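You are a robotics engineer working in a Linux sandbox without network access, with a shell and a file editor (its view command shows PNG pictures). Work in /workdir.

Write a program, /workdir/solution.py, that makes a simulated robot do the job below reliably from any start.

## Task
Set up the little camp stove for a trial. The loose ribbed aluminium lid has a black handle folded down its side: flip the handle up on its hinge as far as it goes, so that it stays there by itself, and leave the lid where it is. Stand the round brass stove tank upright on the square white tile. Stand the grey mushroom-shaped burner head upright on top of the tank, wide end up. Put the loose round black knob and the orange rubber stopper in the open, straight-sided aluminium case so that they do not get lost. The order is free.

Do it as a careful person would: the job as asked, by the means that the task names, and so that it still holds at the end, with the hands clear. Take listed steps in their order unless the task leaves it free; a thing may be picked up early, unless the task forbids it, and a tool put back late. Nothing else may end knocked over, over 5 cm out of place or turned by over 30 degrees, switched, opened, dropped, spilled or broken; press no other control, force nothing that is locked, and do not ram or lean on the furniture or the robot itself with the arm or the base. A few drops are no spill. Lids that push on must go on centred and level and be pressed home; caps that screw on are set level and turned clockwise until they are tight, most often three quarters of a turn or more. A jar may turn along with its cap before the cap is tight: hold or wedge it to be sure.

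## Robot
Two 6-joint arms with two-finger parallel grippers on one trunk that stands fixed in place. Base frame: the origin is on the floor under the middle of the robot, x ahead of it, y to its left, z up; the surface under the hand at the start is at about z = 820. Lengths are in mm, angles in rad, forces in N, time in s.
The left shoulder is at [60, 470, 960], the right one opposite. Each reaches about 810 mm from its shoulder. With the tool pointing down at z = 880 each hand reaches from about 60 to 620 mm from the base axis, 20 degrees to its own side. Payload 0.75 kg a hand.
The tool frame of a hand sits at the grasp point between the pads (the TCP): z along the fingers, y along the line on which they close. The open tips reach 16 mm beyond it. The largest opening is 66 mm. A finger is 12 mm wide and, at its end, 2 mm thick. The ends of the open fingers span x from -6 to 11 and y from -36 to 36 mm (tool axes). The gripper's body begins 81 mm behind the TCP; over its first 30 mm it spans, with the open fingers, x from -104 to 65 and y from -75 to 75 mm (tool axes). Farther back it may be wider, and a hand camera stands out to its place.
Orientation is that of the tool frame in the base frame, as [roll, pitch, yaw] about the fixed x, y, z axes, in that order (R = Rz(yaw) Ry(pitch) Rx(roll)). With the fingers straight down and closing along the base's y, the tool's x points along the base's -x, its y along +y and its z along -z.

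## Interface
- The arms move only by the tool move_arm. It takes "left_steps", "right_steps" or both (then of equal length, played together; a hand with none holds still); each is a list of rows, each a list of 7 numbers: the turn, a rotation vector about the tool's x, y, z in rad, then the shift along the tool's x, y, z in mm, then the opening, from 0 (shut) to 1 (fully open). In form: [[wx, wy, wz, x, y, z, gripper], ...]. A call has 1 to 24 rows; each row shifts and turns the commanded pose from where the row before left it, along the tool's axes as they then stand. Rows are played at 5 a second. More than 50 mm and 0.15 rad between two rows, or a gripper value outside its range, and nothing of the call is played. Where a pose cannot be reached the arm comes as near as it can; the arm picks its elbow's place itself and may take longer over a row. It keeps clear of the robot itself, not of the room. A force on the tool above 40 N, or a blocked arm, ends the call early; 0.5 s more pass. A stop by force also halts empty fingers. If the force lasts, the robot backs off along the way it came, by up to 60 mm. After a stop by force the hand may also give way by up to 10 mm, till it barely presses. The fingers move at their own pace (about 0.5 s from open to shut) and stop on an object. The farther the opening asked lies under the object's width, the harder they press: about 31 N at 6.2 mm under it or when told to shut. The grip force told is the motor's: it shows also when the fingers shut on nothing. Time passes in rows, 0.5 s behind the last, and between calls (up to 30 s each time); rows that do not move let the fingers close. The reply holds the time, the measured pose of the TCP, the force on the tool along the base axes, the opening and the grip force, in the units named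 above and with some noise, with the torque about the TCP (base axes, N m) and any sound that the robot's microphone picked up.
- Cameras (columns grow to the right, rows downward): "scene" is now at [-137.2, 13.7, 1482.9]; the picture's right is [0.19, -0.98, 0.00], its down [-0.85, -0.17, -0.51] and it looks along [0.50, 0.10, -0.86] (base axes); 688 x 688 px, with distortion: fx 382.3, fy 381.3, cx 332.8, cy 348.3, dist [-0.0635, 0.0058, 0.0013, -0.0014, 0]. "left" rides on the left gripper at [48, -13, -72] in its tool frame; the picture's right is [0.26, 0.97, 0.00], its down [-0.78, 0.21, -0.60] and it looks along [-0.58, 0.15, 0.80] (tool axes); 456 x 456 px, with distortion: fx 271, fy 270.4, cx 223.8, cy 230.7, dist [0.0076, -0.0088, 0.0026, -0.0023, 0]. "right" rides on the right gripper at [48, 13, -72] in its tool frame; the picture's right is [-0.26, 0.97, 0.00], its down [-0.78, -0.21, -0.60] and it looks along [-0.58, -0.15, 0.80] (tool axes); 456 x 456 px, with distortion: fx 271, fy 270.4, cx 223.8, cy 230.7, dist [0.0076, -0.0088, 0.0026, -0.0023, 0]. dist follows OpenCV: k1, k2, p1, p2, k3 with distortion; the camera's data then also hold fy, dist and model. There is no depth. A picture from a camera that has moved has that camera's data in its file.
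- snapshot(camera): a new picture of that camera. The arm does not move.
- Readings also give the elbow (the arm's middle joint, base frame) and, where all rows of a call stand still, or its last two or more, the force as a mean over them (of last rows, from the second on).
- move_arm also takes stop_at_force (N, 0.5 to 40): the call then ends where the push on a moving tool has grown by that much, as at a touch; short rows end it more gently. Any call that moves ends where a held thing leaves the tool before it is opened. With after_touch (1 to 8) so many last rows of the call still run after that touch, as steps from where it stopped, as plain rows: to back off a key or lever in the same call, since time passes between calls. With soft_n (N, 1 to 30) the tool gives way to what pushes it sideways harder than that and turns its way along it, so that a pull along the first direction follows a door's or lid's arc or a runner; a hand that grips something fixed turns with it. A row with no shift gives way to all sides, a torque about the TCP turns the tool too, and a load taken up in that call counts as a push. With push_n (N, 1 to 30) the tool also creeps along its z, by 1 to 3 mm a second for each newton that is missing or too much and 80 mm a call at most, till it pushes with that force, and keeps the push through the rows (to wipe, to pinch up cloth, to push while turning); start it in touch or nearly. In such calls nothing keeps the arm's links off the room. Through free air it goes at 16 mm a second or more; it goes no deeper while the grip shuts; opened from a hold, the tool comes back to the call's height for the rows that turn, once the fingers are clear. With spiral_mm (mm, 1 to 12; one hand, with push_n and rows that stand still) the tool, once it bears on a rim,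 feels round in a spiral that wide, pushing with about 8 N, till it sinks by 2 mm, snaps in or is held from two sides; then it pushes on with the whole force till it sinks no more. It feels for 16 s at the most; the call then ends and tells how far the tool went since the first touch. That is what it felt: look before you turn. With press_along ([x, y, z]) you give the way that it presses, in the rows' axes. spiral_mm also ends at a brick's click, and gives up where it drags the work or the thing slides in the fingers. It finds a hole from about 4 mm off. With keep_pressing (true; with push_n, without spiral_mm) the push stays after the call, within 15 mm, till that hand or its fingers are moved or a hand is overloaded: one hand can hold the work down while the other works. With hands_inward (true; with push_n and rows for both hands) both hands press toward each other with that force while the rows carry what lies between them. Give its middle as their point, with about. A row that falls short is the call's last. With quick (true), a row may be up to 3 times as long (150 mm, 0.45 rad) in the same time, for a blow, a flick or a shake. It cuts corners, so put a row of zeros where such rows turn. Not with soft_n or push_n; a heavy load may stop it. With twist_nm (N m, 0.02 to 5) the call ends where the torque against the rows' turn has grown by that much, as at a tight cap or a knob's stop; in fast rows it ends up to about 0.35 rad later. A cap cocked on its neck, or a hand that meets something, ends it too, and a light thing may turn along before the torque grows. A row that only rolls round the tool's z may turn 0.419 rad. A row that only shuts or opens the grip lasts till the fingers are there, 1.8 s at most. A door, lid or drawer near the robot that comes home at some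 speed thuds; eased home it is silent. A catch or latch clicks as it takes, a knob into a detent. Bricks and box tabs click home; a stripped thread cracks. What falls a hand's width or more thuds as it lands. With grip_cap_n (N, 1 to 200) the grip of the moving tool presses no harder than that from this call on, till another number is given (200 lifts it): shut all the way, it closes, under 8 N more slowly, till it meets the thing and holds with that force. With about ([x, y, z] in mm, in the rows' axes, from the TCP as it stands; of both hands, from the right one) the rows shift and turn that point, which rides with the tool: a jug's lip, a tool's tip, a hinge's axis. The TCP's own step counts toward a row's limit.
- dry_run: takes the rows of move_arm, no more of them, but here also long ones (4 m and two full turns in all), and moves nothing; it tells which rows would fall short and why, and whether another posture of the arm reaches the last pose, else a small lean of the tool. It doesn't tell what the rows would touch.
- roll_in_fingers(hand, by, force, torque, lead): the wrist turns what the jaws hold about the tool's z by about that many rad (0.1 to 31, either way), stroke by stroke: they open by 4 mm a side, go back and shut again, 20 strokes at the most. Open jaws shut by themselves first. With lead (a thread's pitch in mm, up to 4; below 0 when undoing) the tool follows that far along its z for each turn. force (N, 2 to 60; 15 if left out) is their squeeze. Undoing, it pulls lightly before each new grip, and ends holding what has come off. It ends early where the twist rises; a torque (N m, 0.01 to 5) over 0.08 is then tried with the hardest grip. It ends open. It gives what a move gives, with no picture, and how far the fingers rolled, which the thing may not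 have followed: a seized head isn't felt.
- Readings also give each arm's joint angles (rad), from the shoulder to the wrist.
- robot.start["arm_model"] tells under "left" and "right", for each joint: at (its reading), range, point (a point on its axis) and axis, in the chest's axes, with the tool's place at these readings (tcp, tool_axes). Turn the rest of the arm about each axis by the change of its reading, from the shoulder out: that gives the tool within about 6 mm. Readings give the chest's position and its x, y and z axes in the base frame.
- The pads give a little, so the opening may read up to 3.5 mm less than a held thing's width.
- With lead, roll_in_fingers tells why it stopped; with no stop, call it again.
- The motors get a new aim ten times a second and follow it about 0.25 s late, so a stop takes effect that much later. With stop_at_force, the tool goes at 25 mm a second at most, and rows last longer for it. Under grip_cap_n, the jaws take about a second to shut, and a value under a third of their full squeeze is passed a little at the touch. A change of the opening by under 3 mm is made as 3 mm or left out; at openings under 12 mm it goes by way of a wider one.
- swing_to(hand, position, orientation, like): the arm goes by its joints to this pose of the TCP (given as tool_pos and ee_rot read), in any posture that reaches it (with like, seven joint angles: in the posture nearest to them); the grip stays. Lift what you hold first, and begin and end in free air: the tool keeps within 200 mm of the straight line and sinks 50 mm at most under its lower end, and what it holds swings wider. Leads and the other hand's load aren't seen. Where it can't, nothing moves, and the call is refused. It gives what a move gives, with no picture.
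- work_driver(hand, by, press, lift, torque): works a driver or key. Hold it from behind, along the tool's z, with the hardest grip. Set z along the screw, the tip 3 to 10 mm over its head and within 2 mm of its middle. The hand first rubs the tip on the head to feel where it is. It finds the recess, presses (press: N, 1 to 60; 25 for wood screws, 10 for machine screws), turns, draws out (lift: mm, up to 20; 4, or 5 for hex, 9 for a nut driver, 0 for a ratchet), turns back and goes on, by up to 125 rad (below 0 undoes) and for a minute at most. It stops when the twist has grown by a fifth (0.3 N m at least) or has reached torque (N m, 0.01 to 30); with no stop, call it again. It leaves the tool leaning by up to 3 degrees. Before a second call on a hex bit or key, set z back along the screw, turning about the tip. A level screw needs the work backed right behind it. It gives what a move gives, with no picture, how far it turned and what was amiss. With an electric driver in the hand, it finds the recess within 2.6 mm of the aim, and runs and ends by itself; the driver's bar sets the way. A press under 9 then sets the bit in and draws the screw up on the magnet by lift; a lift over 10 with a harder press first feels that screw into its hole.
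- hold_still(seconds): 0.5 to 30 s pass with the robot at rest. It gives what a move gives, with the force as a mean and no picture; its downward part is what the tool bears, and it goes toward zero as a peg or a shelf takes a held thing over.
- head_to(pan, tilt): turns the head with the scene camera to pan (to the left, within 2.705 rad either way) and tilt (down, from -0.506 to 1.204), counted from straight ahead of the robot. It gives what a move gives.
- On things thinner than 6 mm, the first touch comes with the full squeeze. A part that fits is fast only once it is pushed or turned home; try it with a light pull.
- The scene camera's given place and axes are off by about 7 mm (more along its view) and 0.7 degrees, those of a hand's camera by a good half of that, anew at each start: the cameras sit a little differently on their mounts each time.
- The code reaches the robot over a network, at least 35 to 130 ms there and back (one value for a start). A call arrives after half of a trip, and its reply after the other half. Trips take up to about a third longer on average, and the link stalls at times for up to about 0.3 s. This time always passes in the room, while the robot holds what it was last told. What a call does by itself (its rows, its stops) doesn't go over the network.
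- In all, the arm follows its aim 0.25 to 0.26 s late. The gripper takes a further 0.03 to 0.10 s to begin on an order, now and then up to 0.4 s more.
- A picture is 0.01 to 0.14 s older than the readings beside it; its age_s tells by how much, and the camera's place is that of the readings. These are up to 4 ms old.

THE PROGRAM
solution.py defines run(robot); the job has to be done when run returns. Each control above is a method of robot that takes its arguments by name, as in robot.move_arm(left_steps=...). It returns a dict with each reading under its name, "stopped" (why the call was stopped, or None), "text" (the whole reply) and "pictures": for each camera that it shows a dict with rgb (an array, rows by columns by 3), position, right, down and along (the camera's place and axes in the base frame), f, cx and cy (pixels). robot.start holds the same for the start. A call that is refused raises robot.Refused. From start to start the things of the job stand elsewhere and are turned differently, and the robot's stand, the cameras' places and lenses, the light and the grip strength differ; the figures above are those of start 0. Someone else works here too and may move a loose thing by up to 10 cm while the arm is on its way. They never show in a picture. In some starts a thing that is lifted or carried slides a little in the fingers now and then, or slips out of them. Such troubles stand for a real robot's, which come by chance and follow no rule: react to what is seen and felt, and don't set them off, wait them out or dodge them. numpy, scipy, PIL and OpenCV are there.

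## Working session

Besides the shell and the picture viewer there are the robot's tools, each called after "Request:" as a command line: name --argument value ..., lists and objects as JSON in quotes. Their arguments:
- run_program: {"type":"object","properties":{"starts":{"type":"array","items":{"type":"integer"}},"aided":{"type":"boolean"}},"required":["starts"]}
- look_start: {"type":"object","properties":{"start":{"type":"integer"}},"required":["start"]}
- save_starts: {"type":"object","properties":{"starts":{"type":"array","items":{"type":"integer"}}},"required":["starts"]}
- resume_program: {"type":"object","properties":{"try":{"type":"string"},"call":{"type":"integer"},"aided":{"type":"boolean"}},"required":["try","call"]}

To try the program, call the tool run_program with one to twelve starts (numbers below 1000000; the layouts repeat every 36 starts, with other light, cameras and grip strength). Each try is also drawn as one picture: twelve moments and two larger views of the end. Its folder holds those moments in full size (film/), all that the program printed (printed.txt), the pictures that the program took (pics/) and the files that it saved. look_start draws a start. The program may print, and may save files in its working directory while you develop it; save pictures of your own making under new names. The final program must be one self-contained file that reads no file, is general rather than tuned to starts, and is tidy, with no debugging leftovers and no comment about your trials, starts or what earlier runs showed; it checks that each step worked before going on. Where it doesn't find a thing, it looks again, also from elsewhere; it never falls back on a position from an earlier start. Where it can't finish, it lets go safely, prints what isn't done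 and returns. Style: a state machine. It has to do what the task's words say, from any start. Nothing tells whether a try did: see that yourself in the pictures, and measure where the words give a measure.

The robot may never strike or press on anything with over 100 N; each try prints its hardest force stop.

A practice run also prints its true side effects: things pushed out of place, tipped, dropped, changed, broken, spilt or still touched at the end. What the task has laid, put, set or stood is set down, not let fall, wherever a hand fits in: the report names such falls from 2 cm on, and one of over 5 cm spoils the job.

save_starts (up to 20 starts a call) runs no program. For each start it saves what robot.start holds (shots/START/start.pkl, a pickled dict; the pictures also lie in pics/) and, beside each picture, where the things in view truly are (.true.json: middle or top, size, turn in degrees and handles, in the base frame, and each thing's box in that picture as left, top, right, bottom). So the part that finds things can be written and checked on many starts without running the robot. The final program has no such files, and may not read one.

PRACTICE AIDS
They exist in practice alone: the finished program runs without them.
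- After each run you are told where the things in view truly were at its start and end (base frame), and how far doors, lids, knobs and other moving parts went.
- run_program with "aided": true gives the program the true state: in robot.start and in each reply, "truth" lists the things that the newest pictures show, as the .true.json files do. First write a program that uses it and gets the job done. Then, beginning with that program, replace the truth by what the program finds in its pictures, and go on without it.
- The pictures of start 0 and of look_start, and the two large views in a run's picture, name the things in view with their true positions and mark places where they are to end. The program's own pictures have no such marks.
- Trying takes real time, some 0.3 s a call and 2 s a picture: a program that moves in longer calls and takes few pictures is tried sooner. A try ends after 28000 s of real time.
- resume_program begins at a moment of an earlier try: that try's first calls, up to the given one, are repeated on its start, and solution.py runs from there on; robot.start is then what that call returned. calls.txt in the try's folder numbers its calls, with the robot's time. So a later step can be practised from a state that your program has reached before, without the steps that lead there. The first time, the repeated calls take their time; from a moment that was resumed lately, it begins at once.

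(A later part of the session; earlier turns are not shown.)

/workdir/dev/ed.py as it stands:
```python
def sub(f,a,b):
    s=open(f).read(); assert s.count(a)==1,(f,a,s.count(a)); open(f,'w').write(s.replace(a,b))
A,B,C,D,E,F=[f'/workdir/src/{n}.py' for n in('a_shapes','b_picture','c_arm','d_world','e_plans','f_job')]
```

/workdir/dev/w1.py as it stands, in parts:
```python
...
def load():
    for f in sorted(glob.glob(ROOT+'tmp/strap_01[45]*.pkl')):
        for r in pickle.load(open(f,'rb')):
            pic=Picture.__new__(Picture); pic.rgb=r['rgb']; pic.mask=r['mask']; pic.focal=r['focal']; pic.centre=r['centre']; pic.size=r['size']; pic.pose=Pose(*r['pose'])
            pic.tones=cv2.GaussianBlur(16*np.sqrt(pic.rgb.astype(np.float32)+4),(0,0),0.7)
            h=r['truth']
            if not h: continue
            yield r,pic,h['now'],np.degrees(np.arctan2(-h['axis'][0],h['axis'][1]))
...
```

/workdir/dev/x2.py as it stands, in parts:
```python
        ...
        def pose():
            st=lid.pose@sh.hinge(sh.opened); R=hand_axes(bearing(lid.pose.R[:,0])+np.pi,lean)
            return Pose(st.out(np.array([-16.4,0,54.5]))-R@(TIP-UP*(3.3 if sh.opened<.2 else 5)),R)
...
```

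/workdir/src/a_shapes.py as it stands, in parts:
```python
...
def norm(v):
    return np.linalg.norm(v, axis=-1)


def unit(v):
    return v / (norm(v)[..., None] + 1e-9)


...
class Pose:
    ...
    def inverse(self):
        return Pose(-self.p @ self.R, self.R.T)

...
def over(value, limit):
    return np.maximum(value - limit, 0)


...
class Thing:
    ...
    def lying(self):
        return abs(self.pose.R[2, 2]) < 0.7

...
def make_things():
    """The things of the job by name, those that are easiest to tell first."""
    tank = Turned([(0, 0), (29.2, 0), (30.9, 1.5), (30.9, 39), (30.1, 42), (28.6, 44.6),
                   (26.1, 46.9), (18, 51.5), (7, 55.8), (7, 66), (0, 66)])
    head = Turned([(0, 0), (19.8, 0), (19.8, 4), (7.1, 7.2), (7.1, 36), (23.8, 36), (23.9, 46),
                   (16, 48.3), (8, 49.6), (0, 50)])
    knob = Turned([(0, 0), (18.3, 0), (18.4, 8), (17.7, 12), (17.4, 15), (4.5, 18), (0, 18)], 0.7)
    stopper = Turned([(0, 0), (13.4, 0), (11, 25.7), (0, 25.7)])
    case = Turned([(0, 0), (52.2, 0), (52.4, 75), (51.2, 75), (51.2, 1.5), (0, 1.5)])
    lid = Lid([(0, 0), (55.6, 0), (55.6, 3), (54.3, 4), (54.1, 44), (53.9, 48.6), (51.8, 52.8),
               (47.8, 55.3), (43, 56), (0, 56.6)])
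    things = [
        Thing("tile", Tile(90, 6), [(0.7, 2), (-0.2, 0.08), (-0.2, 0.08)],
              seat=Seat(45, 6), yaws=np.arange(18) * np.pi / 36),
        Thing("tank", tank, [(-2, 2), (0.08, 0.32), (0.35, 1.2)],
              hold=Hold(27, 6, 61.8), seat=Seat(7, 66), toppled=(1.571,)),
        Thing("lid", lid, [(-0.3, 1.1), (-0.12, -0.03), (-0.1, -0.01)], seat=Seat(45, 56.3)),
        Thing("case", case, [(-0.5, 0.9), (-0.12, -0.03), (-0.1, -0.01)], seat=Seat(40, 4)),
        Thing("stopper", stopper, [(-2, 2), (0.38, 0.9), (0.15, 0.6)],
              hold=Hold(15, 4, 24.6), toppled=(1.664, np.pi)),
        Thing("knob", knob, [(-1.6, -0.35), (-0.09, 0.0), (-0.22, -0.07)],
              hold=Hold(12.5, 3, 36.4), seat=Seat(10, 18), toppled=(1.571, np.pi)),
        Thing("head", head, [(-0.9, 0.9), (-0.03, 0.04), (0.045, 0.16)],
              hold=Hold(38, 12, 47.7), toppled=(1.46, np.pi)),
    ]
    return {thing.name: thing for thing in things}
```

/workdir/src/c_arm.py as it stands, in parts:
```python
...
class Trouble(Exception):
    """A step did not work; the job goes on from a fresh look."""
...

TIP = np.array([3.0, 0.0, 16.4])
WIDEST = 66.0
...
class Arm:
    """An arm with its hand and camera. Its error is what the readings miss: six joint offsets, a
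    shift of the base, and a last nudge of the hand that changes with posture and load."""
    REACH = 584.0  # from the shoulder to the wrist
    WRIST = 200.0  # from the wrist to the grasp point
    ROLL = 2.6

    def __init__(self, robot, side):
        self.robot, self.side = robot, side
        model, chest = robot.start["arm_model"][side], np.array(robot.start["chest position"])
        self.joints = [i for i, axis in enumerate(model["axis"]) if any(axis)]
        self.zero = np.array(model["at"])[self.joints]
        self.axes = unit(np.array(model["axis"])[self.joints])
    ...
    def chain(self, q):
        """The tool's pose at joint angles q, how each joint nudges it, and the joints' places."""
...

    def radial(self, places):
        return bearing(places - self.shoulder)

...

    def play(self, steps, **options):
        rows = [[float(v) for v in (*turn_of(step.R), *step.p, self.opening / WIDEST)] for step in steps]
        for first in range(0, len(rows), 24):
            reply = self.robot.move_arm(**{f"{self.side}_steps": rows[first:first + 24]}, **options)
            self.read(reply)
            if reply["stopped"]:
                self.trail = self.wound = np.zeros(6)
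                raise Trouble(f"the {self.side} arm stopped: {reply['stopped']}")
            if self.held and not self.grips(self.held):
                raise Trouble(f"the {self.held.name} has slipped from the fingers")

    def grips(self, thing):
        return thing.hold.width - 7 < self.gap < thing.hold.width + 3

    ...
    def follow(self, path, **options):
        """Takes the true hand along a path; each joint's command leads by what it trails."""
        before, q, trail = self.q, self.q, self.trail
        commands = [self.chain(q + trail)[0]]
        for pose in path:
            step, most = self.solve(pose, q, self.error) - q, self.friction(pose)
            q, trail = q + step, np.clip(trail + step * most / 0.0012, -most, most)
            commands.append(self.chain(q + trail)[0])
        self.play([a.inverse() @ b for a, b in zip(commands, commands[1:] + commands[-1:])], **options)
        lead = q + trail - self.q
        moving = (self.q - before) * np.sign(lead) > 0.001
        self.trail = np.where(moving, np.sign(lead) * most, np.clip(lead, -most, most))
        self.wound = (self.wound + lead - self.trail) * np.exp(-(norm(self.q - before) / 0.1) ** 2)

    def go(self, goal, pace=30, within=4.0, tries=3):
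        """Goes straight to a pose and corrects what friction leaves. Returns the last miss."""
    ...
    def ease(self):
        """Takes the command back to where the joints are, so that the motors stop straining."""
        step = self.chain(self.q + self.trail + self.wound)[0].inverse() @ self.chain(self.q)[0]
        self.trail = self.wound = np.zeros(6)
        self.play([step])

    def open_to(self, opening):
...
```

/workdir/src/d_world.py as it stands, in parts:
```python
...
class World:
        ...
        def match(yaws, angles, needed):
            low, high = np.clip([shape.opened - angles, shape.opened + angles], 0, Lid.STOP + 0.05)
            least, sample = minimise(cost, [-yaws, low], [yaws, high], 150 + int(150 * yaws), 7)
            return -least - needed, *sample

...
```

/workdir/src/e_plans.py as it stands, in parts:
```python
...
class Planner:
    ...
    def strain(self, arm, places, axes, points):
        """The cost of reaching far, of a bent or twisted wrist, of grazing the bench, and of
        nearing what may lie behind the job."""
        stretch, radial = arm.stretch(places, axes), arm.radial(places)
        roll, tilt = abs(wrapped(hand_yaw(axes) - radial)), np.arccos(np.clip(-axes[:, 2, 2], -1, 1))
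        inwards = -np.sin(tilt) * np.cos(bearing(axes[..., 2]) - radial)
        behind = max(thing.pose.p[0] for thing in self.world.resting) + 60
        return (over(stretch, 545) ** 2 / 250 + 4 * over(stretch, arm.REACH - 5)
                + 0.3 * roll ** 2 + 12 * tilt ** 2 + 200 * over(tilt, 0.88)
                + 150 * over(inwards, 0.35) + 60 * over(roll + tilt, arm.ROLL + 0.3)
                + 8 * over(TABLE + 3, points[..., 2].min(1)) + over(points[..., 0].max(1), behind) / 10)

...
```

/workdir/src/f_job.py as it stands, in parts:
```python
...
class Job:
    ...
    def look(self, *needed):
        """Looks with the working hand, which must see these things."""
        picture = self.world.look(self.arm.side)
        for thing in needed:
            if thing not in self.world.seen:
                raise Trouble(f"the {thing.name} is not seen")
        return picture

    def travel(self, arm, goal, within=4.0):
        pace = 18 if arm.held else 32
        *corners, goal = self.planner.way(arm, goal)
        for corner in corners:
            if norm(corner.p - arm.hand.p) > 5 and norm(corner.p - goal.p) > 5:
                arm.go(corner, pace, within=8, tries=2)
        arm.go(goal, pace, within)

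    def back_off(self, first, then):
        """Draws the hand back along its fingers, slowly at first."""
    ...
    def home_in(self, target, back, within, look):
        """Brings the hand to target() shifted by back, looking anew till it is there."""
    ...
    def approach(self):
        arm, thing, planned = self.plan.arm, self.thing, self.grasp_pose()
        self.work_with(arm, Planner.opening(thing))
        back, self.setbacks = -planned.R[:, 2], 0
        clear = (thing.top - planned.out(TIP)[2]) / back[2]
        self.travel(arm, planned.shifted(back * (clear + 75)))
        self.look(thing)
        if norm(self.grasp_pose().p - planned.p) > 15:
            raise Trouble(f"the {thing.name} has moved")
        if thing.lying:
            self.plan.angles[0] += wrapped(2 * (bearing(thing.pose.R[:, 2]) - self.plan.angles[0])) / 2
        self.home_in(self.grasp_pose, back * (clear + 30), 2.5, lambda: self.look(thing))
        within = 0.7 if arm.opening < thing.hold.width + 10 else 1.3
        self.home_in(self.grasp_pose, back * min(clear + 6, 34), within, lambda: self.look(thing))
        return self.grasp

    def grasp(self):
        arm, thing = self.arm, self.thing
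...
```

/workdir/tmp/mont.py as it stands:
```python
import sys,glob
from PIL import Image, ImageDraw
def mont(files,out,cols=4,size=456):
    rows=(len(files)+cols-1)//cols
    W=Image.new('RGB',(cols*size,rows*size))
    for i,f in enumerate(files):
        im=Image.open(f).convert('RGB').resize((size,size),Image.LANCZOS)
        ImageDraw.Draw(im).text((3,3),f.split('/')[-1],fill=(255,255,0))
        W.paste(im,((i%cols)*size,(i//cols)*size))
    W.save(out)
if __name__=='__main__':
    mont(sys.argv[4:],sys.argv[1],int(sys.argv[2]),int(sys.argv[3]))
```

```bash
cd /workdir && awk '/STAGED|staged/{f=1} f' runs/017_start1068/log.txt | cut -c1-200 | grep -v "^    #" | head -50; ls runs/017_start1068 | grep ov | tr '\n' ' '
```

```text
   TROUBLE Trouble('staged slip')
#26 t=57.7 cpu=16 RECOVER tank
#29 t=62.2 cpu=17 SURVEY tank
  #31 look scene: ti100 li98 ca84 st100 kn100 he91 ; ta64
    strap True open 1.6 yaw -168.5 true -0.0 -167.3 [440.0, -100.0, 849.0]
#31 t=64.4 cpu=23 CHOOSE tank
   est  ti[333.5 361.1 823. ] ta[404.5 268.1 850.9] li[ 436.1 -101.8  848.4] ca[458.1 108.4 857.5] st[311.5 116.3 832.8] kn[ 334.7 -158.3  829. ] he[311.6 184.3 845. ]
   true ti[333. 361. 823.] ta[405. 273. 848.] li[ 440. -100.  849.] ca[460. 111. 857.] st[313. 117. 833.] kn[ 340. -157.  829.] he[312. 184. 845.]
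#31 t=64.4 cpu=26 APPROACH tank
   plan 24.7 left None [291.4  45.8]
  #33 look left: ta30 ca89 he19 ; ta35 MISSING tank
   TROUBLE Trouble('the tank is not seen')
#33 t=78.2 cpu=31 RECOVER tank
#36 t=87.6 cpu=31 SURVEY tank
  #38 look scene: ti100 ta82 li96 ca90 st100 kn100 he92
    strap True open 1.5 yaw -168.5 true -0.0 -167.3 [440.0, -100.0, 849.0]
#38 t=92.0 cpu=34 CHOOSE tank
   est  ti[333.6 361.6 823. ] ta[404.6 268.6 850.9] li[ 436.2 -101.5  848.4] ca[458.5 108.7 857.5] st[311.7 116.8 832.8] kn[ 334.8 -157.8  829. ] he[311.4 184.7 845. ]
   true ti[333. 361. 823.] ta[405. 273. 848.] li[ 440. -100.  849.] ca[460. 111. 857.] st[313. 117. 833.] kn[ 340. -157.  829.] he[312. 184. 845.]
#38 t=92.0 cpu=37 APPROACH tank
   plan 24.7 left None [291.8  45.8]
  #40 look left: ta33 ca89 he95 ; ta33 MISSING tank
   TROUBLE Trouble('the tank is not seen')
#40 t=103.1 cpu=43 RECOVER tank
#43 t=113.5 cpu=43 SURVEY tank
  #45 look scene: ti100 ta80 li98 ca91 st100 kn100 he92
    strap True open 1.4 yaw -168.7 true -0.0 -167.3 [440.0, -100.0, 849.0]
#45 t=118.0 cpu=47 CHOOSE tank
   est  ti[333.8 361.7 823. ] ta[404.7 268.8 850.9] li[ 436.2 -101.7  848.4] ca[458.7 108.5 857.5] st[311.9 116.8 832.8] kn[ 334.9 -157.8  829. ] he[311.4 184.6 845. ]
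   true ti[333. 361. 823.] ta[405. 273. 848.] li[ 440. -100.  849.] ca[460. 111. 857.] st[313. 117. 833.] kn[ 340. -157.  829.] he[312. 184. 845.]
#45 t=118.0 cpu=52 APPROACH tank
   plan 24.7 left None [292.2  45.8]
  #47 look left: ta31 ca91 he95 ; ta35 MISSING tank
   TROUBLE Trouble('the tank is not seen')
#47 t=130.6 cpu=58 RECOVER tank
#50 t=141.0 cpu=58 SURVEY tank
  #52 look scene: ti100 ta78 li96 ca89 st100 kn100 he91
    strap True open 1.1 yaw -168.7 true -0.0 -167.3 [440.0, -100.0, 849.0]
#52 t=145.5 cpu=61 CHOOSE tank
   est  ti[333.8 361.7 823. ] ta[404.8 268.7 850.9] li[ 436.2 -101.9  848.4] ca[458.7 108.4 857.5] st[311.9 116.8 832.8] kn[ 335. -158.  829.] he[311.4 184.5 845. ]
   true ti[333. 361. 823.] ta[405. 273. 848.] li[ 440. -100.  849.] ca[460. 111. 857.] st[313. 117. 833.] kn[ 340. -157.  829.] he[312. 184. 845.]
#52 t=145.5 cpu=65 APPROACH tank
   plan 24.7 left None [292.5  45.8]
  #55 look left: ta33 ca94 he94 ; ta37 MISSING tank
   TROUBLE Trouble('the tank is not seen')
#55 t=158.3 cpu=71 RECOVER tank
#58 t=168.4 cpu=71 SURVEY tank
  #60 look scene: ti100 ta78 li96 ca92 st100 kn100 he94
    strap True open 1.2 yaw -168.7 true -0.0 -167.3 [440.0, -100.0, 849.0]
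#60 t=172.8 cpu=73 CHOOSE tank
ov000_left.jpg ov000_right.jpg ov000_scene.jpg ov004_scene.jpg ov008_left.jpg ov011_left.jpg ov015_left.jpg ov017_left.jpg ov024_left.jpg ov031_scene.jpg ov033_left.jpg ov038_scene.jpg ov040_left.jpg ov045_scene.jpg ov047_left.jpg ov052_scene.jpg ov055_left.jpg ov060_scene.jpg ov062_left.jpg ov067_scene.jpg ov069_left.jpg ov074_scene.jpg ov076_left.jpg ov081_scene.jpg ov084_right.jpg ov086_right.jpg ov088_right.jpg ov092_right.jpg ov096_right.jpg ov098_right.jpg ov107_right.jpg ov110_scene.jpg ov113_left.jpg ov116_left.jpg ov120_left.jpg ov126_left.jpg ov130_left.jpg ov133_left.jpg ov137_left.jpg ov141_left.jpg ov145_left.jpg ov147_left.jpg ov150_left.jpg ov162_left.jpg ov165_scene.jpg ov168_left.jpg ov171_left.jpg ov173_left.jpg ov180_left.jpg ov184_left.jpg ov190_left.jpg ov192_left.jpg ov196_left.jpg ov198_left.jpg ov210_left.jpg ov212_scene.jpg ov214_left.jpg ov216_left.jpg ov218_left.jpg ov223_left.jpg ov226_left.jpg ov229_left.jpg ov236_left.jpg ov238_scene.jpg 
```

```bash
cd /workdir && python3 tmp/mont.py tmp/m1.png 2 600 runs/017_start1068/ov031_scene.jpg runs/017_start1068/ov040_left.jpg && awk '/#124 t=208.7 cpu=46/{f=1} f' runs/017_start1053/log.txt | head -32 | cut -c1-200
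```

```text
#124 t=208.7 cpu=46 APPROACH stopper
   plan 19.6 left None [-58.1   0. ]
    #125 l at [270.7 140.2 934.9] miss [-3.8 -2.5  2.2] ang 1.0 gap 45.0 F [-6.8, 12.0, -1.0]
    #126 l at [268.6 135.5 939.3] miss [-1.7  2.1 -2.2] ang 0.7 gap 45.0 F [6.5, -6.9, -3.8]
  #127 look left: ti100 ta92 li95 ca82 st43 he93 ; st44
    #128 l at [271.2 133.4 893.2] miss [0.1 3.  0.2] ang 0.2 gap 45.0 F [0.2, -1.2, 5.6]
    #129 l at [271.2 134.3 893.4] miss [ 0.1  2.1 -0. ] ang 0.2 gap 45.0 F [7.8, -13.5, -2.4]
  #130 look left: ti100 li99 ca86 st99 he98
    #131 l at [271.6 137.  871.3] miss [-0.2 -0.7 -2. ] ang 0.3 gap 45.0 F [1.5, -3.9, 6.1]
    #132 l at [272.1 138.1 867.1] miss [-0.7 -1.8  2.3] ang 0.5 gap 45.0 F [-2.9, 3.9, 4.1]
    #133 l at [271.6 136.2 869.7] miss [-0.1  0.1 -0.4] ang 0.3 gap 45.0 F [2.6, -4.1, -6.7]
  #134 look left: ti100 li100 ca71 st100 he94
#134 t=228.7 cpu=49 GRASP stopper
    #135 l at [271.2 134.8 845.5] miss [ 0.3  1.5 -1.1] ang 0.4 gap 45.0 F [1.4, -3.7, 6.0]
    #136 l at [270.8 135.6 842.7] miss [0.7 0.6 1.6] ang 0.1 gap 45.0 F [-2.6, 2.8, 3.2]
    #137 l at [270.7 138.2 844.1] miss [ 0.8 -1.9  0.3] ang 0.5 gap 45.0 F [3.3, -4.3, -8.7]
    #138 l at [272.4 136.2 845.1] miss [-0.9  0.1 -0.8] ang 0.1 gap 45.0 F [-1.6, 3.1, -4.0]
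    open 0.0 -> 21.7
    #140 l at [272.3 136.1 858.6] miss [ 0.4 -1.4  2.8] ang 0.4 gap 21.7 F [0.8, -0.3, -8.6]
  #141 look left: ti100 li100 he90 grip [ 3.5  0.3 15.5] tilt 95.3 sup 0.65
#141 t=236.9 cpu=49 CARRY stopper
    #142 l at [272.5 135.8 939.7] miss [-0.5  1.1 -1.1] ang 0.2 gap 21.7 F [0.0, -0.4, -9.6]
    #144 l at [266.5  30.9 939.5] miss [-3.3  2.4 -1. ] ang 0.7 gap 21.2 F [-0.8, -4.1, 4.0]
    #145 l at [266.5  31.5 938.6] miss [ -3.3   1.8 -77.9] ang 0.8 gap 21.2 F [-0.9, -5.1, 2.6]
    #146 l at [266.5  31.5 938.4] miss [ -3.3   1.8 -77.7] ang 0.7 gap 21.2 F [-0.2, -3.9, 3.3]
    #147 l at [266.5  31.6 938.2] miss [ -3.3   1.7 -77.5] ang 0.8 gap 21.2 F [0.4, -2.3, 1.7]
  #148 look left: ti100 ta94 ca96 he100 grip [ 6.1  0.6 16. ] tilt 178.9 sup 0.86
#148 t=249.0 cpu=50 SET_DOWN stopper
    #149 l at [264.9  31.4 937.6] miss [  -2.5    1.8 -101.2] ang 1.3 gap 21.2 F [-0.4, 8.1, 4.1]
    #150 l at [264.9  31.3 937.5] miss [  -2.5    1.9 -101.1] ang 1.3 gap 21.2 F [-0.2, 7.9, 4.5]
    #151 l at [264.9  31.2 937.5] miss [  -2.5    2.  -101.1] ang 1.3 gap 21.2 F [-0.9, 7.1, 4.9]
   TROUBLE Trouble('the hand is held up')
```

View /workdir/tmp/m1.png

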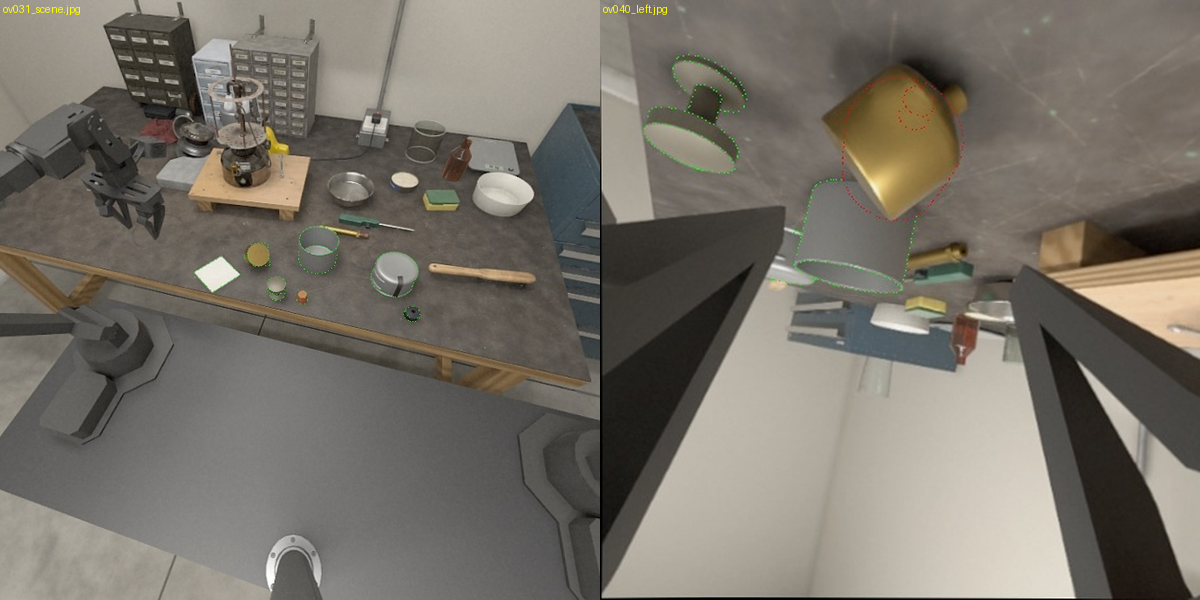

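```bash
cd /workdir && cat > tmp/q1.py <<'E'
import pickle,sys,glob,re,numpy as np
from collections import Counter
c=Counter()
for d in sorted(glob.glob('runs/01[67]_*')):
    try: st,log=pickle.load(open(d+'/log.pkl','rb'))
    except Exception as e: print(d,e); continue
    n=0
    for i,(name,k,rep) in enumerate(log):
        t=rep.get('text','')
        lines=[l for l in t.split('\n') if not re.match(r'^(t:|left_|right_|chest|head pan)',l)]
        for l in lines:
            c[re.sub(r'[-\d.]+','#',l)[:200]]+=1
        if 'reach' in t or 'short' in t:
            n+=1
            if n<=2: print(d,i+1,lines, rep['stopped'],rep['left_joint angles'],rep['right_joint angles'])
    print(d,n)
for l,n in c.most_common(30): print(n,l)
print([k for k in rep])
E
python3 tmp/q1.py | cut -c1-600; awk '/STAGED|staged/{f=1} f' runs/017_start1050/log.txt | cut -c1-170 | head -60
```

```text
runs/016_start1012 0
runs/016_start1015 0
runs/016_start1016 0
runs/016_start1022 0
runs/016_start1024 0
runs/016_start1027 0
runs/016_start1028 0
runs/016_start1031 0
runs/016_start1032 0
runs/016_start1034 0
runs/016_start1038 0
runs/016_start1039 0
runs/017_start1044 171 ["left hand out of reach, approached as far as the arm can: row 4 (row 4: the arm can't take that pose from this posture; short by 11.0 mm and 0.017 rad)", "left joints allow a turn about the tool's z of: [6.109, -5.934]"] None [0.686, -0.251, 0.0, 2.573, -0.183, 0.009, 0.23] [0.187, -0.604, 0.0, 2.112, -0.03, 1.67, -0.014]
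runs/017_start1044 1
runs/017_start1047 0
runs/017_start1050 235 ["left hand out of reach, approached as far as the arm can: row 6 (row 6: the arm can't take that pose from this posture; short by 6.0 mm and 0.035 rad)", "left joints allow a turn about the tool's z of: [4.014, -2.618]"] None [0.576, -0.044, 0.0, 2.555, -0.754, -0.061, 0.569] [0.206, -0.604, 0.0, 2.101, -0.017, 1.599, -0.009]
runs/017_start1050 236 ["left hand out of reach, approached as far as the arm can: row 1 (row 1: the arm can't take that pose from this posture; short by 5.0 mm and 0.052 rad)", "left joints allow a turn about the tool's z of: [4.189, -2.443]"] None [0.576, -0.044, 0.0, 2.55, -0.845, -0.049, 0.656] [0.206, -0.604, 0.0, 2.101, -0.017, 1.599, -0.009]
runs/017_start1050 101
runs/017_start1053 145 ["left hand out of reach, approached as far as the arm can: row 1 (row 1: the arm would meet the robot's body; short by 4.0 mm and 0.0 rad)", "left joints allow a turn about the tool's z of: [0.0, 0.0]"] None [1.494, 0.948, 0.0, 1.086, -1.255, 2.007, -1.037] [0.175, -0.611, 0.0, 2.122, 0.075, 1.656, -0.024]
runs/017_start1053 146 ["left hand out of reach, approached as far as the arm can: row 1 (row 1: the arm would meet the robot's body; short by 5.0 mm and 0.0 rad)", "left joints allow a turn about the tool's z of: [0.0, 0.0]"] None [1.494, 0.949, 0.0, 1.086, -1.255, 2.005, -1.037] [0.175, -0.611, 0.0, 2.122, 0.075, 1.656, -0.024]
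runs/017_start1053 285
runs/017_start1056 0
runs/017_start1059 0
runs/017_start1062 0
runs/017_start1065 0
runs/017_start1068 0
runs/017_start1071 0
3543 left joints allow a turn about the tool's z of: [#, #]
1194 taken
843 right joints allow a turn about the tool's z of: [#, #]
338 left hand out of reach, approached as far as the arm can: row # (row #: the arm would meet the robot's body; short by # mm and # rad)
38 left hand out of reach, approached as far as the arm can: row # (row #: joint # at its end (# is at the shoulder); short by # mm and # rad)
6 left hand out of reach, approached as far as the arm can: row # (row #: joint #, # at its end (# is at the shoulder); short by # mm and # rad)
5 left hand out of reach, approached as far as the arm can: row # (row #: the arm can't take that pose from this posture; short by # mm and # rad)
2 heard: thud
['stopped', 'text', 'taken', 'truth', 'pictures']
   TROUBLE Trouble('staged slip')
#213 t=358.1 cpu=58 RECOVER head
#214 t=359.1 cpu=58 SURVEY head
    #215 l at [ 242.5  430.4 1055. ] miss [-2.5 -0.4  5. ] ang 1.2 gap 66.1 F [10.2, -3.7, 3.3]
  #216 look scene: ti100 ta100 li97 ca88 kn100 ; he63
    strap True open 0.3 yaw -168.6 true -0.0 -167.3 [440.0, -200.0, 849.0]
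#216 t=363.8 cpu=74 CHOOSE head
   est  ti[448.2 196.1 822.9] ta[450.  194.3 859. ] li[ 432.9 -200.9  848.4] ca[443.1  43.6 857.5] st[433.5  11.3 836.5] kn[463.9  39.2 832.7] he[345.1 277.6 845. ]
   true ti[450. 198. 823.] ta[451. 197. 859.] li[ 440. -200.  849.] ca[446.  45. 857.] st[437.  13. 837.] kn[467.  42. 833.] he[344. 278. 845.]
#216 t=363.8 cpu=76 APPROACH head
   plan 56.2 left None [-34.   45.8]
    #217 l at [265.7 331.6 937.1] miss [-0.6 -0.  -1.3] ang 0.4 gap 66.1 F [-4.5, 2.9, 8.8]
  #218 look left: ti100 ta97 he89
    #219 l at [289.4 311.1 903.7] miss [1.6 1.8 0.9] ang 0.9 gap 66.1 F [-9.7, 4.7, 4.4]
    #220 l at [290.1 310.7 904.3] miss [0.9 2.2 0.2] ang 0.8 gap 66.1 F [3.0, -1.0, -3.8]
  #221 look left: ti100 ta93 ca94 he87
    #222 l at [322.8 289.6 867.2] miss [-0.3  1.1 -0.2] ang 0.1 gap 66.1 F [-7.5, 5.3, 6.9]
  #223 look left: ti100 ta99 he75
    #224 l at [322.1 290.1 864.9] miss [0.6 0.7 2. ] ang 0.4 gap 66.1 F [7.7, -7.6, -10.8]
    #225 l at [321.6 290.1 866.3] miss [1.1 0.7 0.7] ang 0.3 gap 66.1 F [8.4, -7.7, -9.9]
    #226 l at [322.7 291.7 867.1] miss [-0.  -1.  -0.1] ang 0.1 gap 66.1 F [4.0, -6.0, -10.9]
  #227 look left: ti97 ta97 he72
#227 t=395.9 cpu=77 GRASP head
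    #228 l at [343.1 277.3 846.2] miss [-0.1 -0.2 -2.9] ang 0.5 gap 66.1 F [-7.4, 3.6, 8.5]
    #229 l at [343.5 277.4 844.1] miss [-0.5 -0.3 -0.8] ang 0.2 gap 66.1 F [-7.8, 4.7, 3.9]
    open 0.0 -> 47.0
    #231 l at [342.1 278.  853.9] miss [ 2.4 -0.5  4.5] ang 0.7 gap 47.0 F [0.0, -2.8, -14.5]
    #232 l at [344.7 278.1 857.2] miss [-0.3 -0.5  1.2] ang 0.6 gap 47.0 F [2.4, 0.6, -11.0]
  #233 look left: ta82 grip [-1.5 -0.1 -0.1] tilt 179.2 sup 0.68
#233 t=403.2 cpu=78 CARRY head
    #234 l at [343.4 278.9 867. ] miss [ 0.7 -0.5  0.9] ang 0.3 gap 47.0 F [2.4, -0.9, -15.4]
    #236 l at [343.1 268.9 866.8] miss [  -8.7 -150.     8.1] ang 107.3 gap 47.0 F [0.1, 5.0, -2.6]
    #238 l at [343.1 202.9 881.1] miss [ -8.6 -84.   -6.2] ang 63.0 gap 47.0 F [-10.6, 7.9, -0.9]
    #239 l at [344.7 200.6 882.6] miss [-10.3 -81.6  -7.7] ang 61.5 gap 47.0 F [-8.7, 9.2, -0.9]
  #240 look left: ti100 li93 ca89 grip [-1.6  0.1 -0.1] tilt 136.9 sup 0.61
#240 t=413.2 cpu=79 SET_DOWN head
    #241 l at [343.2 197.8 883.5] miss [ -8.9 -78.7 -30.6] ang 59.3 gap 47.0 F [-10.4, 9.2, -1.5]
    #242 l at [341.9 193.6 884.1] miss [ -7.6 -74.6 -31.2] ang 57.6 gap 47.0 F [-11.0, 9.7, -1.5]
    #243 l at [341.2 190.  885.1] miss [ -6.9 -70.9 -32.1] ang 56.2 gap 47.0 F [-10.7, 9.4, -1.0]
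   TROUBLE Trouble('the hand is held up')
#243 t=417.5 cpu=79 RECOVER head
    #245 l at [341.2 189.7 892.8] miss [1.  0.3 2.4] ang 0.3 gap 47.0 F [0.2, -0.9, -10.2]
    #246 l at [345.6 190.7 942.9] miss [-0.3  0.1 -0.3] ang 0.4 gap 47.0 F [0.7, -1.3, -10.6]
  #247 look left: ti100 ta89 li91 ca97 st100 grip [-1.8 -0.2 -0.1] tilt 134.3 sup 0.56
  #248 look scene: ti100 ta100 li98 ca89 kn100
#248 t=421.4 cpu=80 CARRY head
    #249 l at [347.3 186.3 942.9] miss [-12.7 -83.6 -67.9] ang 57.0 gap 47.0 F [-11.6, 11.0, -3.6]
    #250 l at [346.4 182.5 942.2] miss [-11.8 -79.8 -67.2] ang 55.8 gap 47.0 F [-11.2, 10.7, -3.5]
    #251 l at [345.9 177.6 939.9] miss [-11.3 -74.9 -64.9] ang 54.4 gap 47.0 F [-11.5, 10.5, -3.6]
  #252 look left: ti100 ta81 li92 ca94 st96 grip [-1.8  0.3 -0.1] tilt 132.2 sup 0.55
#252 t=426.8 cpu=81 SET_DOWN head
    #253 l at [344.1 174.2 939. ] miss [-10.  -71.2 -85.9] ang 54.0 gap 47.0 F [-11.6, 11.8, -3.5]
    #254 l at [343.7 170.3 937.6] miss [ -9.6 -67.4 -84.5] ang 53.0 gap 47.0 F [-11.2, 10.9, -3.6]
    #255 l at [342.6 167.9 934.9] miss [ -8.4 -65.  -81.8] ang 52.4 gap 47.0 F [-3.3, 5.4, 0.4]
   TROUBLE Trouble('the hand is held up')
#255 t=431.4 cpu=82 RECOVER head
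    #257 l at [344.5 167.4 944.3] miss [-0.2 -0.   0.3] ang 0.2 gap 47.0 F [8.0, -7.1, -4.6]
    #258 l at [344.8 167.4 945. ] miss [-0.3  0.  -0.7] ang 0.3 gap 47.0 F [7.6, -6.5, -5.4]
  #259 look left: ti100 ta76 li95 ca96 st100 grip [-1.8  0.2 -0. ] tilt 130.2 sup 0.57
  #260 look scene: ti100 li98 ca84 kn100
```

```bash
cd /workdir && cat dev/lib.py | head -30; cat dev/u4.py dev/u9.py; cat > tmp/q2.py <<'E'
import sys; sys.path.insert(0,'dev')
from lib import *
st,log=pickle.load(open('runs/016_start1012/log.pkl','rb'))
class R: start=st
a=Arm(R,'left')
print(a.points, a.axes, a.zero)
for e in (0.5,1,1.5,2,2.5):
    q=np.array([0,0,e,0,0,0.]); t,_,p=a.chain(q); w=p[4]-p[1]
    f=t.R[:,2]
    print(e,norm(p[2]-p[1]),norm(p[4]-p[2]),norm(w),np.arccos(unit(w)@f), np.arccos(unit(w)@unit(p[4]-p[2])))
import glob
for d in sorted(glob.glob('runs/01[356]_*')):
    try: st,log=pickle.load(open(d+'/log.pkl','rb'))
    except Exception: continue
    q=np.array([r[s+'_joint angles'] for n,k,r in log for s in('left','right') if s+'_joint angles' in r])
    print(d,q.min(0)[[0,1,3,4,5,6]].round(2).tolist(),q.max(0)[[0,1,3,4,5,6]].round(2).tolist(),sum('out of reach' in r['text'] for n,k,r in log))
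E
python3 tmp/q2.py
```

```text
import sys,pickle,json,time,glob,os
ROOT='/workdir/'
exec(''.join(open(f).read() for f in sorted(glob.glob(ROOT+'src/*.py'))))
np.set_printoptions(linewidth=200,suppress=True,precision=2)
NAMES={'small brass stove tank':'tank','stove burner head':'head','rubber stopper':'stopper','stove knob':'knob','ribbed stove case':'case','ribbed stove case cover':'lid','glue drip tile':'tile'}
class Fake:
    Refused=RuntimeError
    def __init__(s,st): s.start=st
def truth_of(s): return {NAMES[t['name']]:np.array(t['centre']) for c in('scene','left','right') for t in json.load(open(ROOT+f'shots/{s}/pics/000_{c}.true.json'))['things'] if t['name'] in NAMES}
def start_of(s): return pickle.load(open(ROOT+f'shots/{s}/start.pkl','rb'))
from PIL import Image
def dots(img,px,col,k=1):
    for u,v in px: cv2.circle(img,(int(round((u+.5)*k-.5)),int(round((v+.5)*k-.5))),0 if k==1 else 1,col,-1)
def bright(rgb): return (255*(rgb/255.)**.65).astype(np.uint8)
def sheet(ims,cols,out=ROOT+'tmp/a.png'):
    h=max(i.shape[0] for i in ims); w=max(i.shape[1] for i in ims); W=np.zeros((h*((len(ims)+cols-1)//cols),w*cols,3),np.uint8)
    for n,i in enumerate(ims): W[n//cols*h:n//cols*h+i.shape[0],n%cols*w:n%cols*w+i.shape[1]]=i
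    Image.fromarray(W).save(out)
from lib import *
def world_of(s):
    st=start_of(s); tr=truth_of(s); w=World(Fake(st))
    for n,t in w.things.items(): t.pose=t.resting(tr[n][:2],TABLE); t.missing=False
    w.things['lid'].pose=w.things['lid'].resting(tr['lid'][:2],TABLE,np.radians(192.7))
    p=Planner(w); p.front=min(v[0] for v in tr.values()); return w,p
def do(w,p,n):
    th=w.things[n]; g=GOALS[n]; out=' | '+n[:2]
    for leg in range(4):
        pl=p.move(th,w.things[g])
        if not pl: return out+' NONE'
        grip=Pose(*grasp_poses(th,*pl.angles)).inverse()@th.pose
        c,se=p.place(pl,th,grip); h=Pose(*place_poses(pl,th,grip,se)); th.pose=h@grip
        if pl.goal and g=='case':
            fall=th.pose.p[2]-pl.goal.floor-th.shape.height/2; wall=p.room_in_case(h.out(pl.arm.cloud(th.hold.width+4))[None])[0]; mate=p.room(th.pose.out(th.shape.skin)[None],[th,w.things['case']])[0]
        th.pose=th.settled(pl.goal.floor if pl.goal else TABLE)
        out+=f' {pl.arm.side[0].upper()}{pl.cost:.0f}/{c:.0f} l{pl.angles[1]*100:.0f}'+('' if pl.goal else f' >{np.degrees(th.tilt):.0f}')
        if pl.goal and g=='case': out+=f' ({pl.goal.name[0]} o{norm(se[:2]):.0f} f{fall:.0f} t{np.degrees(norm(se[4:])):.0f} w{wall:.1f}'+(f' m{mate:.0f})' if mate<50 else ')')
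        if pl.goal: return out
    return out+' LOOP'
if __name__=='__main__':
  for s in range(int(sys.argv[1]),int(sys.argv[2])):
    w,p=world_of(s); out=f'{s:2d}'; t0=time.time()
    for n in GOALS: out+=do(w,p,n)
    lid=w.things['lid']; out+=' |'
    while lid.shape.opened<1.5:
        k=p.stroke()
        if not k: out+=' NONE'; break
        out+=f' {k.arm.side[0].upper()}{k.cost:.0f} {k.angles[0]:.0f},{k.angles[1]:.1f}'; lid.shape.opened+=k.swing
    print(out,'%.0fs'%(time.time()-t0),flush=True)
from u4 import *
rng=np.random.default_rng(int(sys.argv[1]))
for k in range(int(sys.argv[2])):
    s=rng.integers(36); w,p=world_of(s); n=['head','tank','head','stopper','head','knob'][k%6]; th=w.things[n]; t0=time.time()
    if n=='head':
        for m in('tank','knob','stopper'):
            g=w.things[GOALS[m]]; w.things[m].pose=w.things[m].resting(g.pose.p,g.floor)
    g=w.things[GOALS[n]]
    while 1:
        xy=th.pose.p[:2]+(g.pose.p[:2]-th.pose.p[:2])*rng.random()+rng.normal(size=2)*30
        if all(norm(xy-o.pose.p[:2])>o.shape.radius+th.shape.radius+(8 if o.name!='tile' else -10) for o in w.resting if o is not th): break
    tilt=th.toppled[-1] if k%4==0 else th.toppled[0]; yaw=rng.uniform(-3.14,3.14); th.pose=th.resting(xy,TABLE,yaw,tilt)
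    print(s,n,xy.round(),'tilt %.0f rel yaw %.0f'%(np.degrees(tilt),np.degrees(wrapped(yaw-w.arms['left'].radial(th.pose.p)))),do(w,p,n),'%.0fs'%(time.time()-t0),flush=True)
[[  59.9  470.   912.1]
 [  59.9  470.   960.1]
 [ 127.8  352.6 1234.2]
 [ 223.7  186.8 1292. ]
 [ 271.6  103.9 1320.8]
 [ 271.   105.1 1216.1]] [[ 0.    0.   -1.  ]
 [ 0.87  0.5   0.  ]
 [ 0.87  0.5   0.  ]
 [-0.48  0.83 -0.29]
 [ 0.87  0.5   0.  ]
 [ 0.01 -0.01  1.  ]] [ 1.05  0.26  1.01 -0.    1.88  1.05]
0.5 305.8169060074999 300.0494792536025 598.8745144078388 0.15266316971231236 0.15353526105881302
1 305.8169060074999 300.04947925360244 557.553379803181 0.40525222755923657 0.4061243279529512
1.5 305.8169060074999 300.0494792536025 481.5707799310516 0.6584719566656682 0.6593440592600903
2 305.8169060074999 300.0494792536025 375.6536208508597 0.9132507625153409 0.9141228661506321
2.5 305.8169060074999 300.04947925360256 246.3963852722072 1.1725908284721396 1.1734629326916532
runs/013_start11 [0.14, -0.61, 0.72, -1.08, 0.4, -1.13] [1.08, 0.9, 2.39, 0.23, 1.69, 2.26] 0
runs/013_start13 [0.17, -0.6, 0.82, -1.26, 0.35, -1.37] [1.14, 0.87, 2.44, 0.21, 1.66, 1.89] 0
runs/013_start17 [0.18, -0.6, 0.76, -0.93, 0.67, -1.5] [1.17, 0.9, 2.12, 0.22, 1.87, 1.61] 0
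runs/013_start2 [0.18, -0.61, 0.73, -0.98, 0.64, -2.09] [1.18, 0.83, 2.29, 0.2, 1.8, 1.5] 0
runs/013_start25 [0.16, -0.6, 0.76, -1.01, 0.27, -1.04] [1.15, 0.92, 2.45, 0.23, 1.78, 2.44] 0
runs/013_start27 [0.16, -0.6, 0.7, -0.89, 0.61, -1.49] [1.15, 0.9, 2.12, 0.29, 1.79, 2.04] 0
runs/013_start28 [0.18, -0.6, 0.73, -1.0, 0.45, -0.97] [1.18, 0.9, 2.41, 0.32, 1.72, 2.32] 0
runs/013_start3 [0.17, -0.61, 0.74, -1.04, 0.61, -2.44] [1.19, 0.79, 2.22, 0.26, 1.78, 1.9] 0
runs/013_start32 [0.17, -0.6, 0.92, -1.05, 0.58, -0.98] [1.3, 0.85, 2.29, 0.19, 1.82, 1.84] 0
runs/013_start5 [0.16, -0.59, 0.69, -0.98, 0.63, -0.98] [1.25, 0.93, 2.31, 0.22, 1.78, 1.78] 0
runs/015_start1009 [0.17, -0.6, 0.73, -1.15, 0.5, -1.0] [1.26, 0.54, 2.49, 0.18, 1.91, 2.01] 0
runs/015_start1012 [0.19, -0.6, 1.16, -1.07, 0.58, -0.92] [1.3, 0.42, 2.33, 0.16, 1.73, 1.87] 0
runs/015_start1018 [0.16, -0.6, 1.21, -1.02, 0.63, -0.98] [1.23, 0.45, 2.28, 0.22, 1.72, 1.76] 0
runs/015_start1020 [0.18, -0.59, 1.3, -1.04, 0.6, -0.87] [1.3, 0.42, 2.32, 0.19, 1.69, 1.96] 0
runs/015_start1022 [0.2, -0.6, 1.17, -1.02, 0.65, -0.74] [1.33, 0.55, 2.12, 0.17, 1.73, 1.8] 0
runs/015_start1041 [0.18, -0.58, 1.2, -1.13, 0.52, -0.99] [1.13, 0.55, 2.21, 0.1, 1.69, 1.69] 0
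runs/015_start18 [0.2, -0.59, 1.31, -1.13, 0.44, -1.17] [1.04, 0.44, 2.4, 0.19, 1.85, 1.7] 0
runs/015_start34 [0.2, -0.6, 1.24, -1.09, 0.6, -0.92] [1.27, 0.44, 2.29, 0.13, 1.71, 1.84] 0
runs/015_start7 [0.21, -0.6, 1.19, -1.06, 0.62, -0.82] [1.35, 0.55, 2.14, 0.12, 1.73, 1.74] 0
runs/015_start9 [0.17, -0.6, 1.25, -1.14, 0.5, -1.11] [1.16, 0.34, 2.51, 0.25, 1.89, 1.91] 0
runs/016_start1012 [0.18, -0.6, 0.71, -1.08, 0.59, -1.52] [1.27, 0.88, 2.26, 0.17, 1.84, 1.78] 0
runs/016_start1015 [0.19, -0.6, 0.67, -1.01, 0.66, -1.97] [1.35, 0.94, 2.12, 0.26, 1.7, 1.72] 0
runs/016_start1016 [0.15, -0.62, 0.74, -1.01, 0.66, -2.38] [1.32, 0.81, 2.31, 0.18, 1.89, 1.71] 0
runs/016_start1022 [0.17, -0.61, 0.78, -1.01, 0.65, -1.97] [1.34, 0.85, 2.13, 0.16, 1.73, 1.84] 0
runs/016_start1024 [0.13, -0.61, 0.78, -1.1, 0.51, -2.16] [1.17, 0.8, 2.19, 0.31, 1.69, 2.16] 0
runs/016_start1027 [0.17, -0.59, 0.81, -1.0, 0.63, -2.62] [1.31, 0.8, 2.27, 0.38, 1.84, 1.7] 0
runs/016_start1028 [0.18, -0.6, 0.74, -0.96, 0.56, -2.0] [1.18, 0.91, 2.28, 0.26, 1.77, 2.05] 0
runs/016_start1031 [0.19, -0.6, 0.69, -1.03, 0.52, -0.92] [1.28, 0.9, 2.28, 0.19, 1.86, 2.31] 0
runs/016_start1032 [0.15, -0.6, 0.7, -1.0, 0.56, -2.08] [1.17, 0.81, 2.26, 0.27, 1.82, 1.71] 0
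runs/016_start1034 [0.16, -0.59, 0.68, -1.06, 0.5, -1.08] [1.19, 0.92, 2.48, 0.23, 1.66, 1.83] 0
runs/016_start1038 [0.16, -0.59, 0.78, -0.99, 0.65, -2.44] [1.34, 0.87, 2.38, 0.4, 1.71, 1.89] 0
runs/016_start1039 [0.18, -0.6, 0.72, -1.08, 0.56, -2.73] [1.29, 0.88, 2.31, 0.36, 1.79, 1.86] 0
```

```bash
cd /workdir && cp -r src src_v3 && PYTHONPATH=dev python3 - <<'E'
from ed import *
sub(C,'''    REACH = 584.0  # from the shoulder to the wrist
''','''    LENGTH, REACH = 606.0, 584.0  # from the shoulder to the wrist: stretched, and as used
''')
sub(C,'''    def radial(self, places):''','''    def bend(self, places, axes):
        """By how much the fingers point more steeply down than the forearm; at zero the wrist flips."""
        wrist, fingers = places - self.WRIST * axes[..., 2] - self.shoulder, axes[..., 2]
        forearm = np.arccos(np.minimum(norm(wrist) / self.LENGTH, 1)) - np.arcsin(unit(wrist)[..., 2])
        return np.arctan2(-fingers[..., 2], (fingers[..., :2] * unit(wrist[..., :2])).sum(-1)) - forearm

    def radial(self, places):''')
sub(C,'''    def play(self, steps, **options):
        rows =''','''    def play(self, steps, **options):
        """Plays steps of the command. Tells whether the arm could take all their poses."""
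        reached = True
        rows =''')
sub(C,'''                raise Trouble(f"the {self.held.name} has slipped from the fingers")
''','''                raise Trouble(f"the {self.held.name} has slipped from the fingers")
            reached &= "out of reach" not in reply["text"]
        return reached
''')
sub(C,'''        self.play([a.inverse() @ b for a, b in zip(commands, commands[1:] + commands[-1:])], **options)
''','''        reached = self.play(steps_along(commands + commands[-1:]), **options)
''')
sub(C,'''        self.wound = (self.wound + lead - self.trail) * np.exp(-(norm(self.q - before) / 0.1) ** 2)
''','''        lasting = reached * np.exp(-(norm(self.q - before) / 0.1) ** 2)
        self.wound = np.clip(lasting * (self.wound + lead - self.trail), -0.02, 0.02)
''')
sub(C,'''        step = self.chain(self.q + self.trail + self.wound)[0].inverse() @ self.chain(self.q)[0]
        self.trail = self.wound = np.zeros(6)
        self.play([step])
''','''        commands = [self.chain(self.q + share * (self.trail + self.wound))[0] for share in (1, 0.5, 0)]
        self.trail = self.wound = np.zeros(6)
        self.play(steps_along(commands))
''')
sub(C,'''TIP = np.array(''','''def steps_along(poses):
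    return [a.inverse() @ b for a, b in zip(poses, poses[1:])]


TIP = np.array(''')
sub(E,'''                + 150 * over(inwards, 0.35) + 60 * over(roll + tilt, arm.ROLL + 0.3)
''','''                + 150 * over(inwards, 0.35) + 300 * over(0.12, arm.bend(places, axes))
                + 60 * over(roll + tilt, arm.ROLL + 0.3)
''')
sub(A,"toppled=(1.571,)),","toppled=(1.571, 2.356)),")
sub(A,"return abs(self.pose.R[2, 2]) < 0.7","return abs(self.pose.R[2, 2]) < 0.85")
sub(F,'''        arm.go(goal, pace, within)

''','''        if arm.go(goal, pace, within) > 30:
            raise Trouble("the hand does not get there")

''')
sub(F,'''        back, self.setbacks = -planned.R[:, 2], 0
''','''        back, tilt, self.setbacks = -planned.R[:, 2], thing.tilt, 0
''')
sub(F,'''        self.home_in(self.grasp_pose, back * min(clear + 6, 34), within, lambda: self.look(thing))
''','''        self.home_in(self.grasp_pose, back * min(clear + 6, 34), within, lambda: self.look(thing))
        if thing.lying != lying or thing.hold.width > 40 and abs(thing.tilt - tilt) > 0.3:
            raise Trouble(f"the {thing.name} does not lie as it seemed to")
''')
E
grep -n "tilt\b" src/f_job.py
```

```text
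178:        back, tilt, self.setbacks = -planned.R[:, 2], thing.tilt, 0
189:        if thing.lying != lying or thing.hold.width > 40 and abs(thing.tilt - tilt) > 0.3:
```

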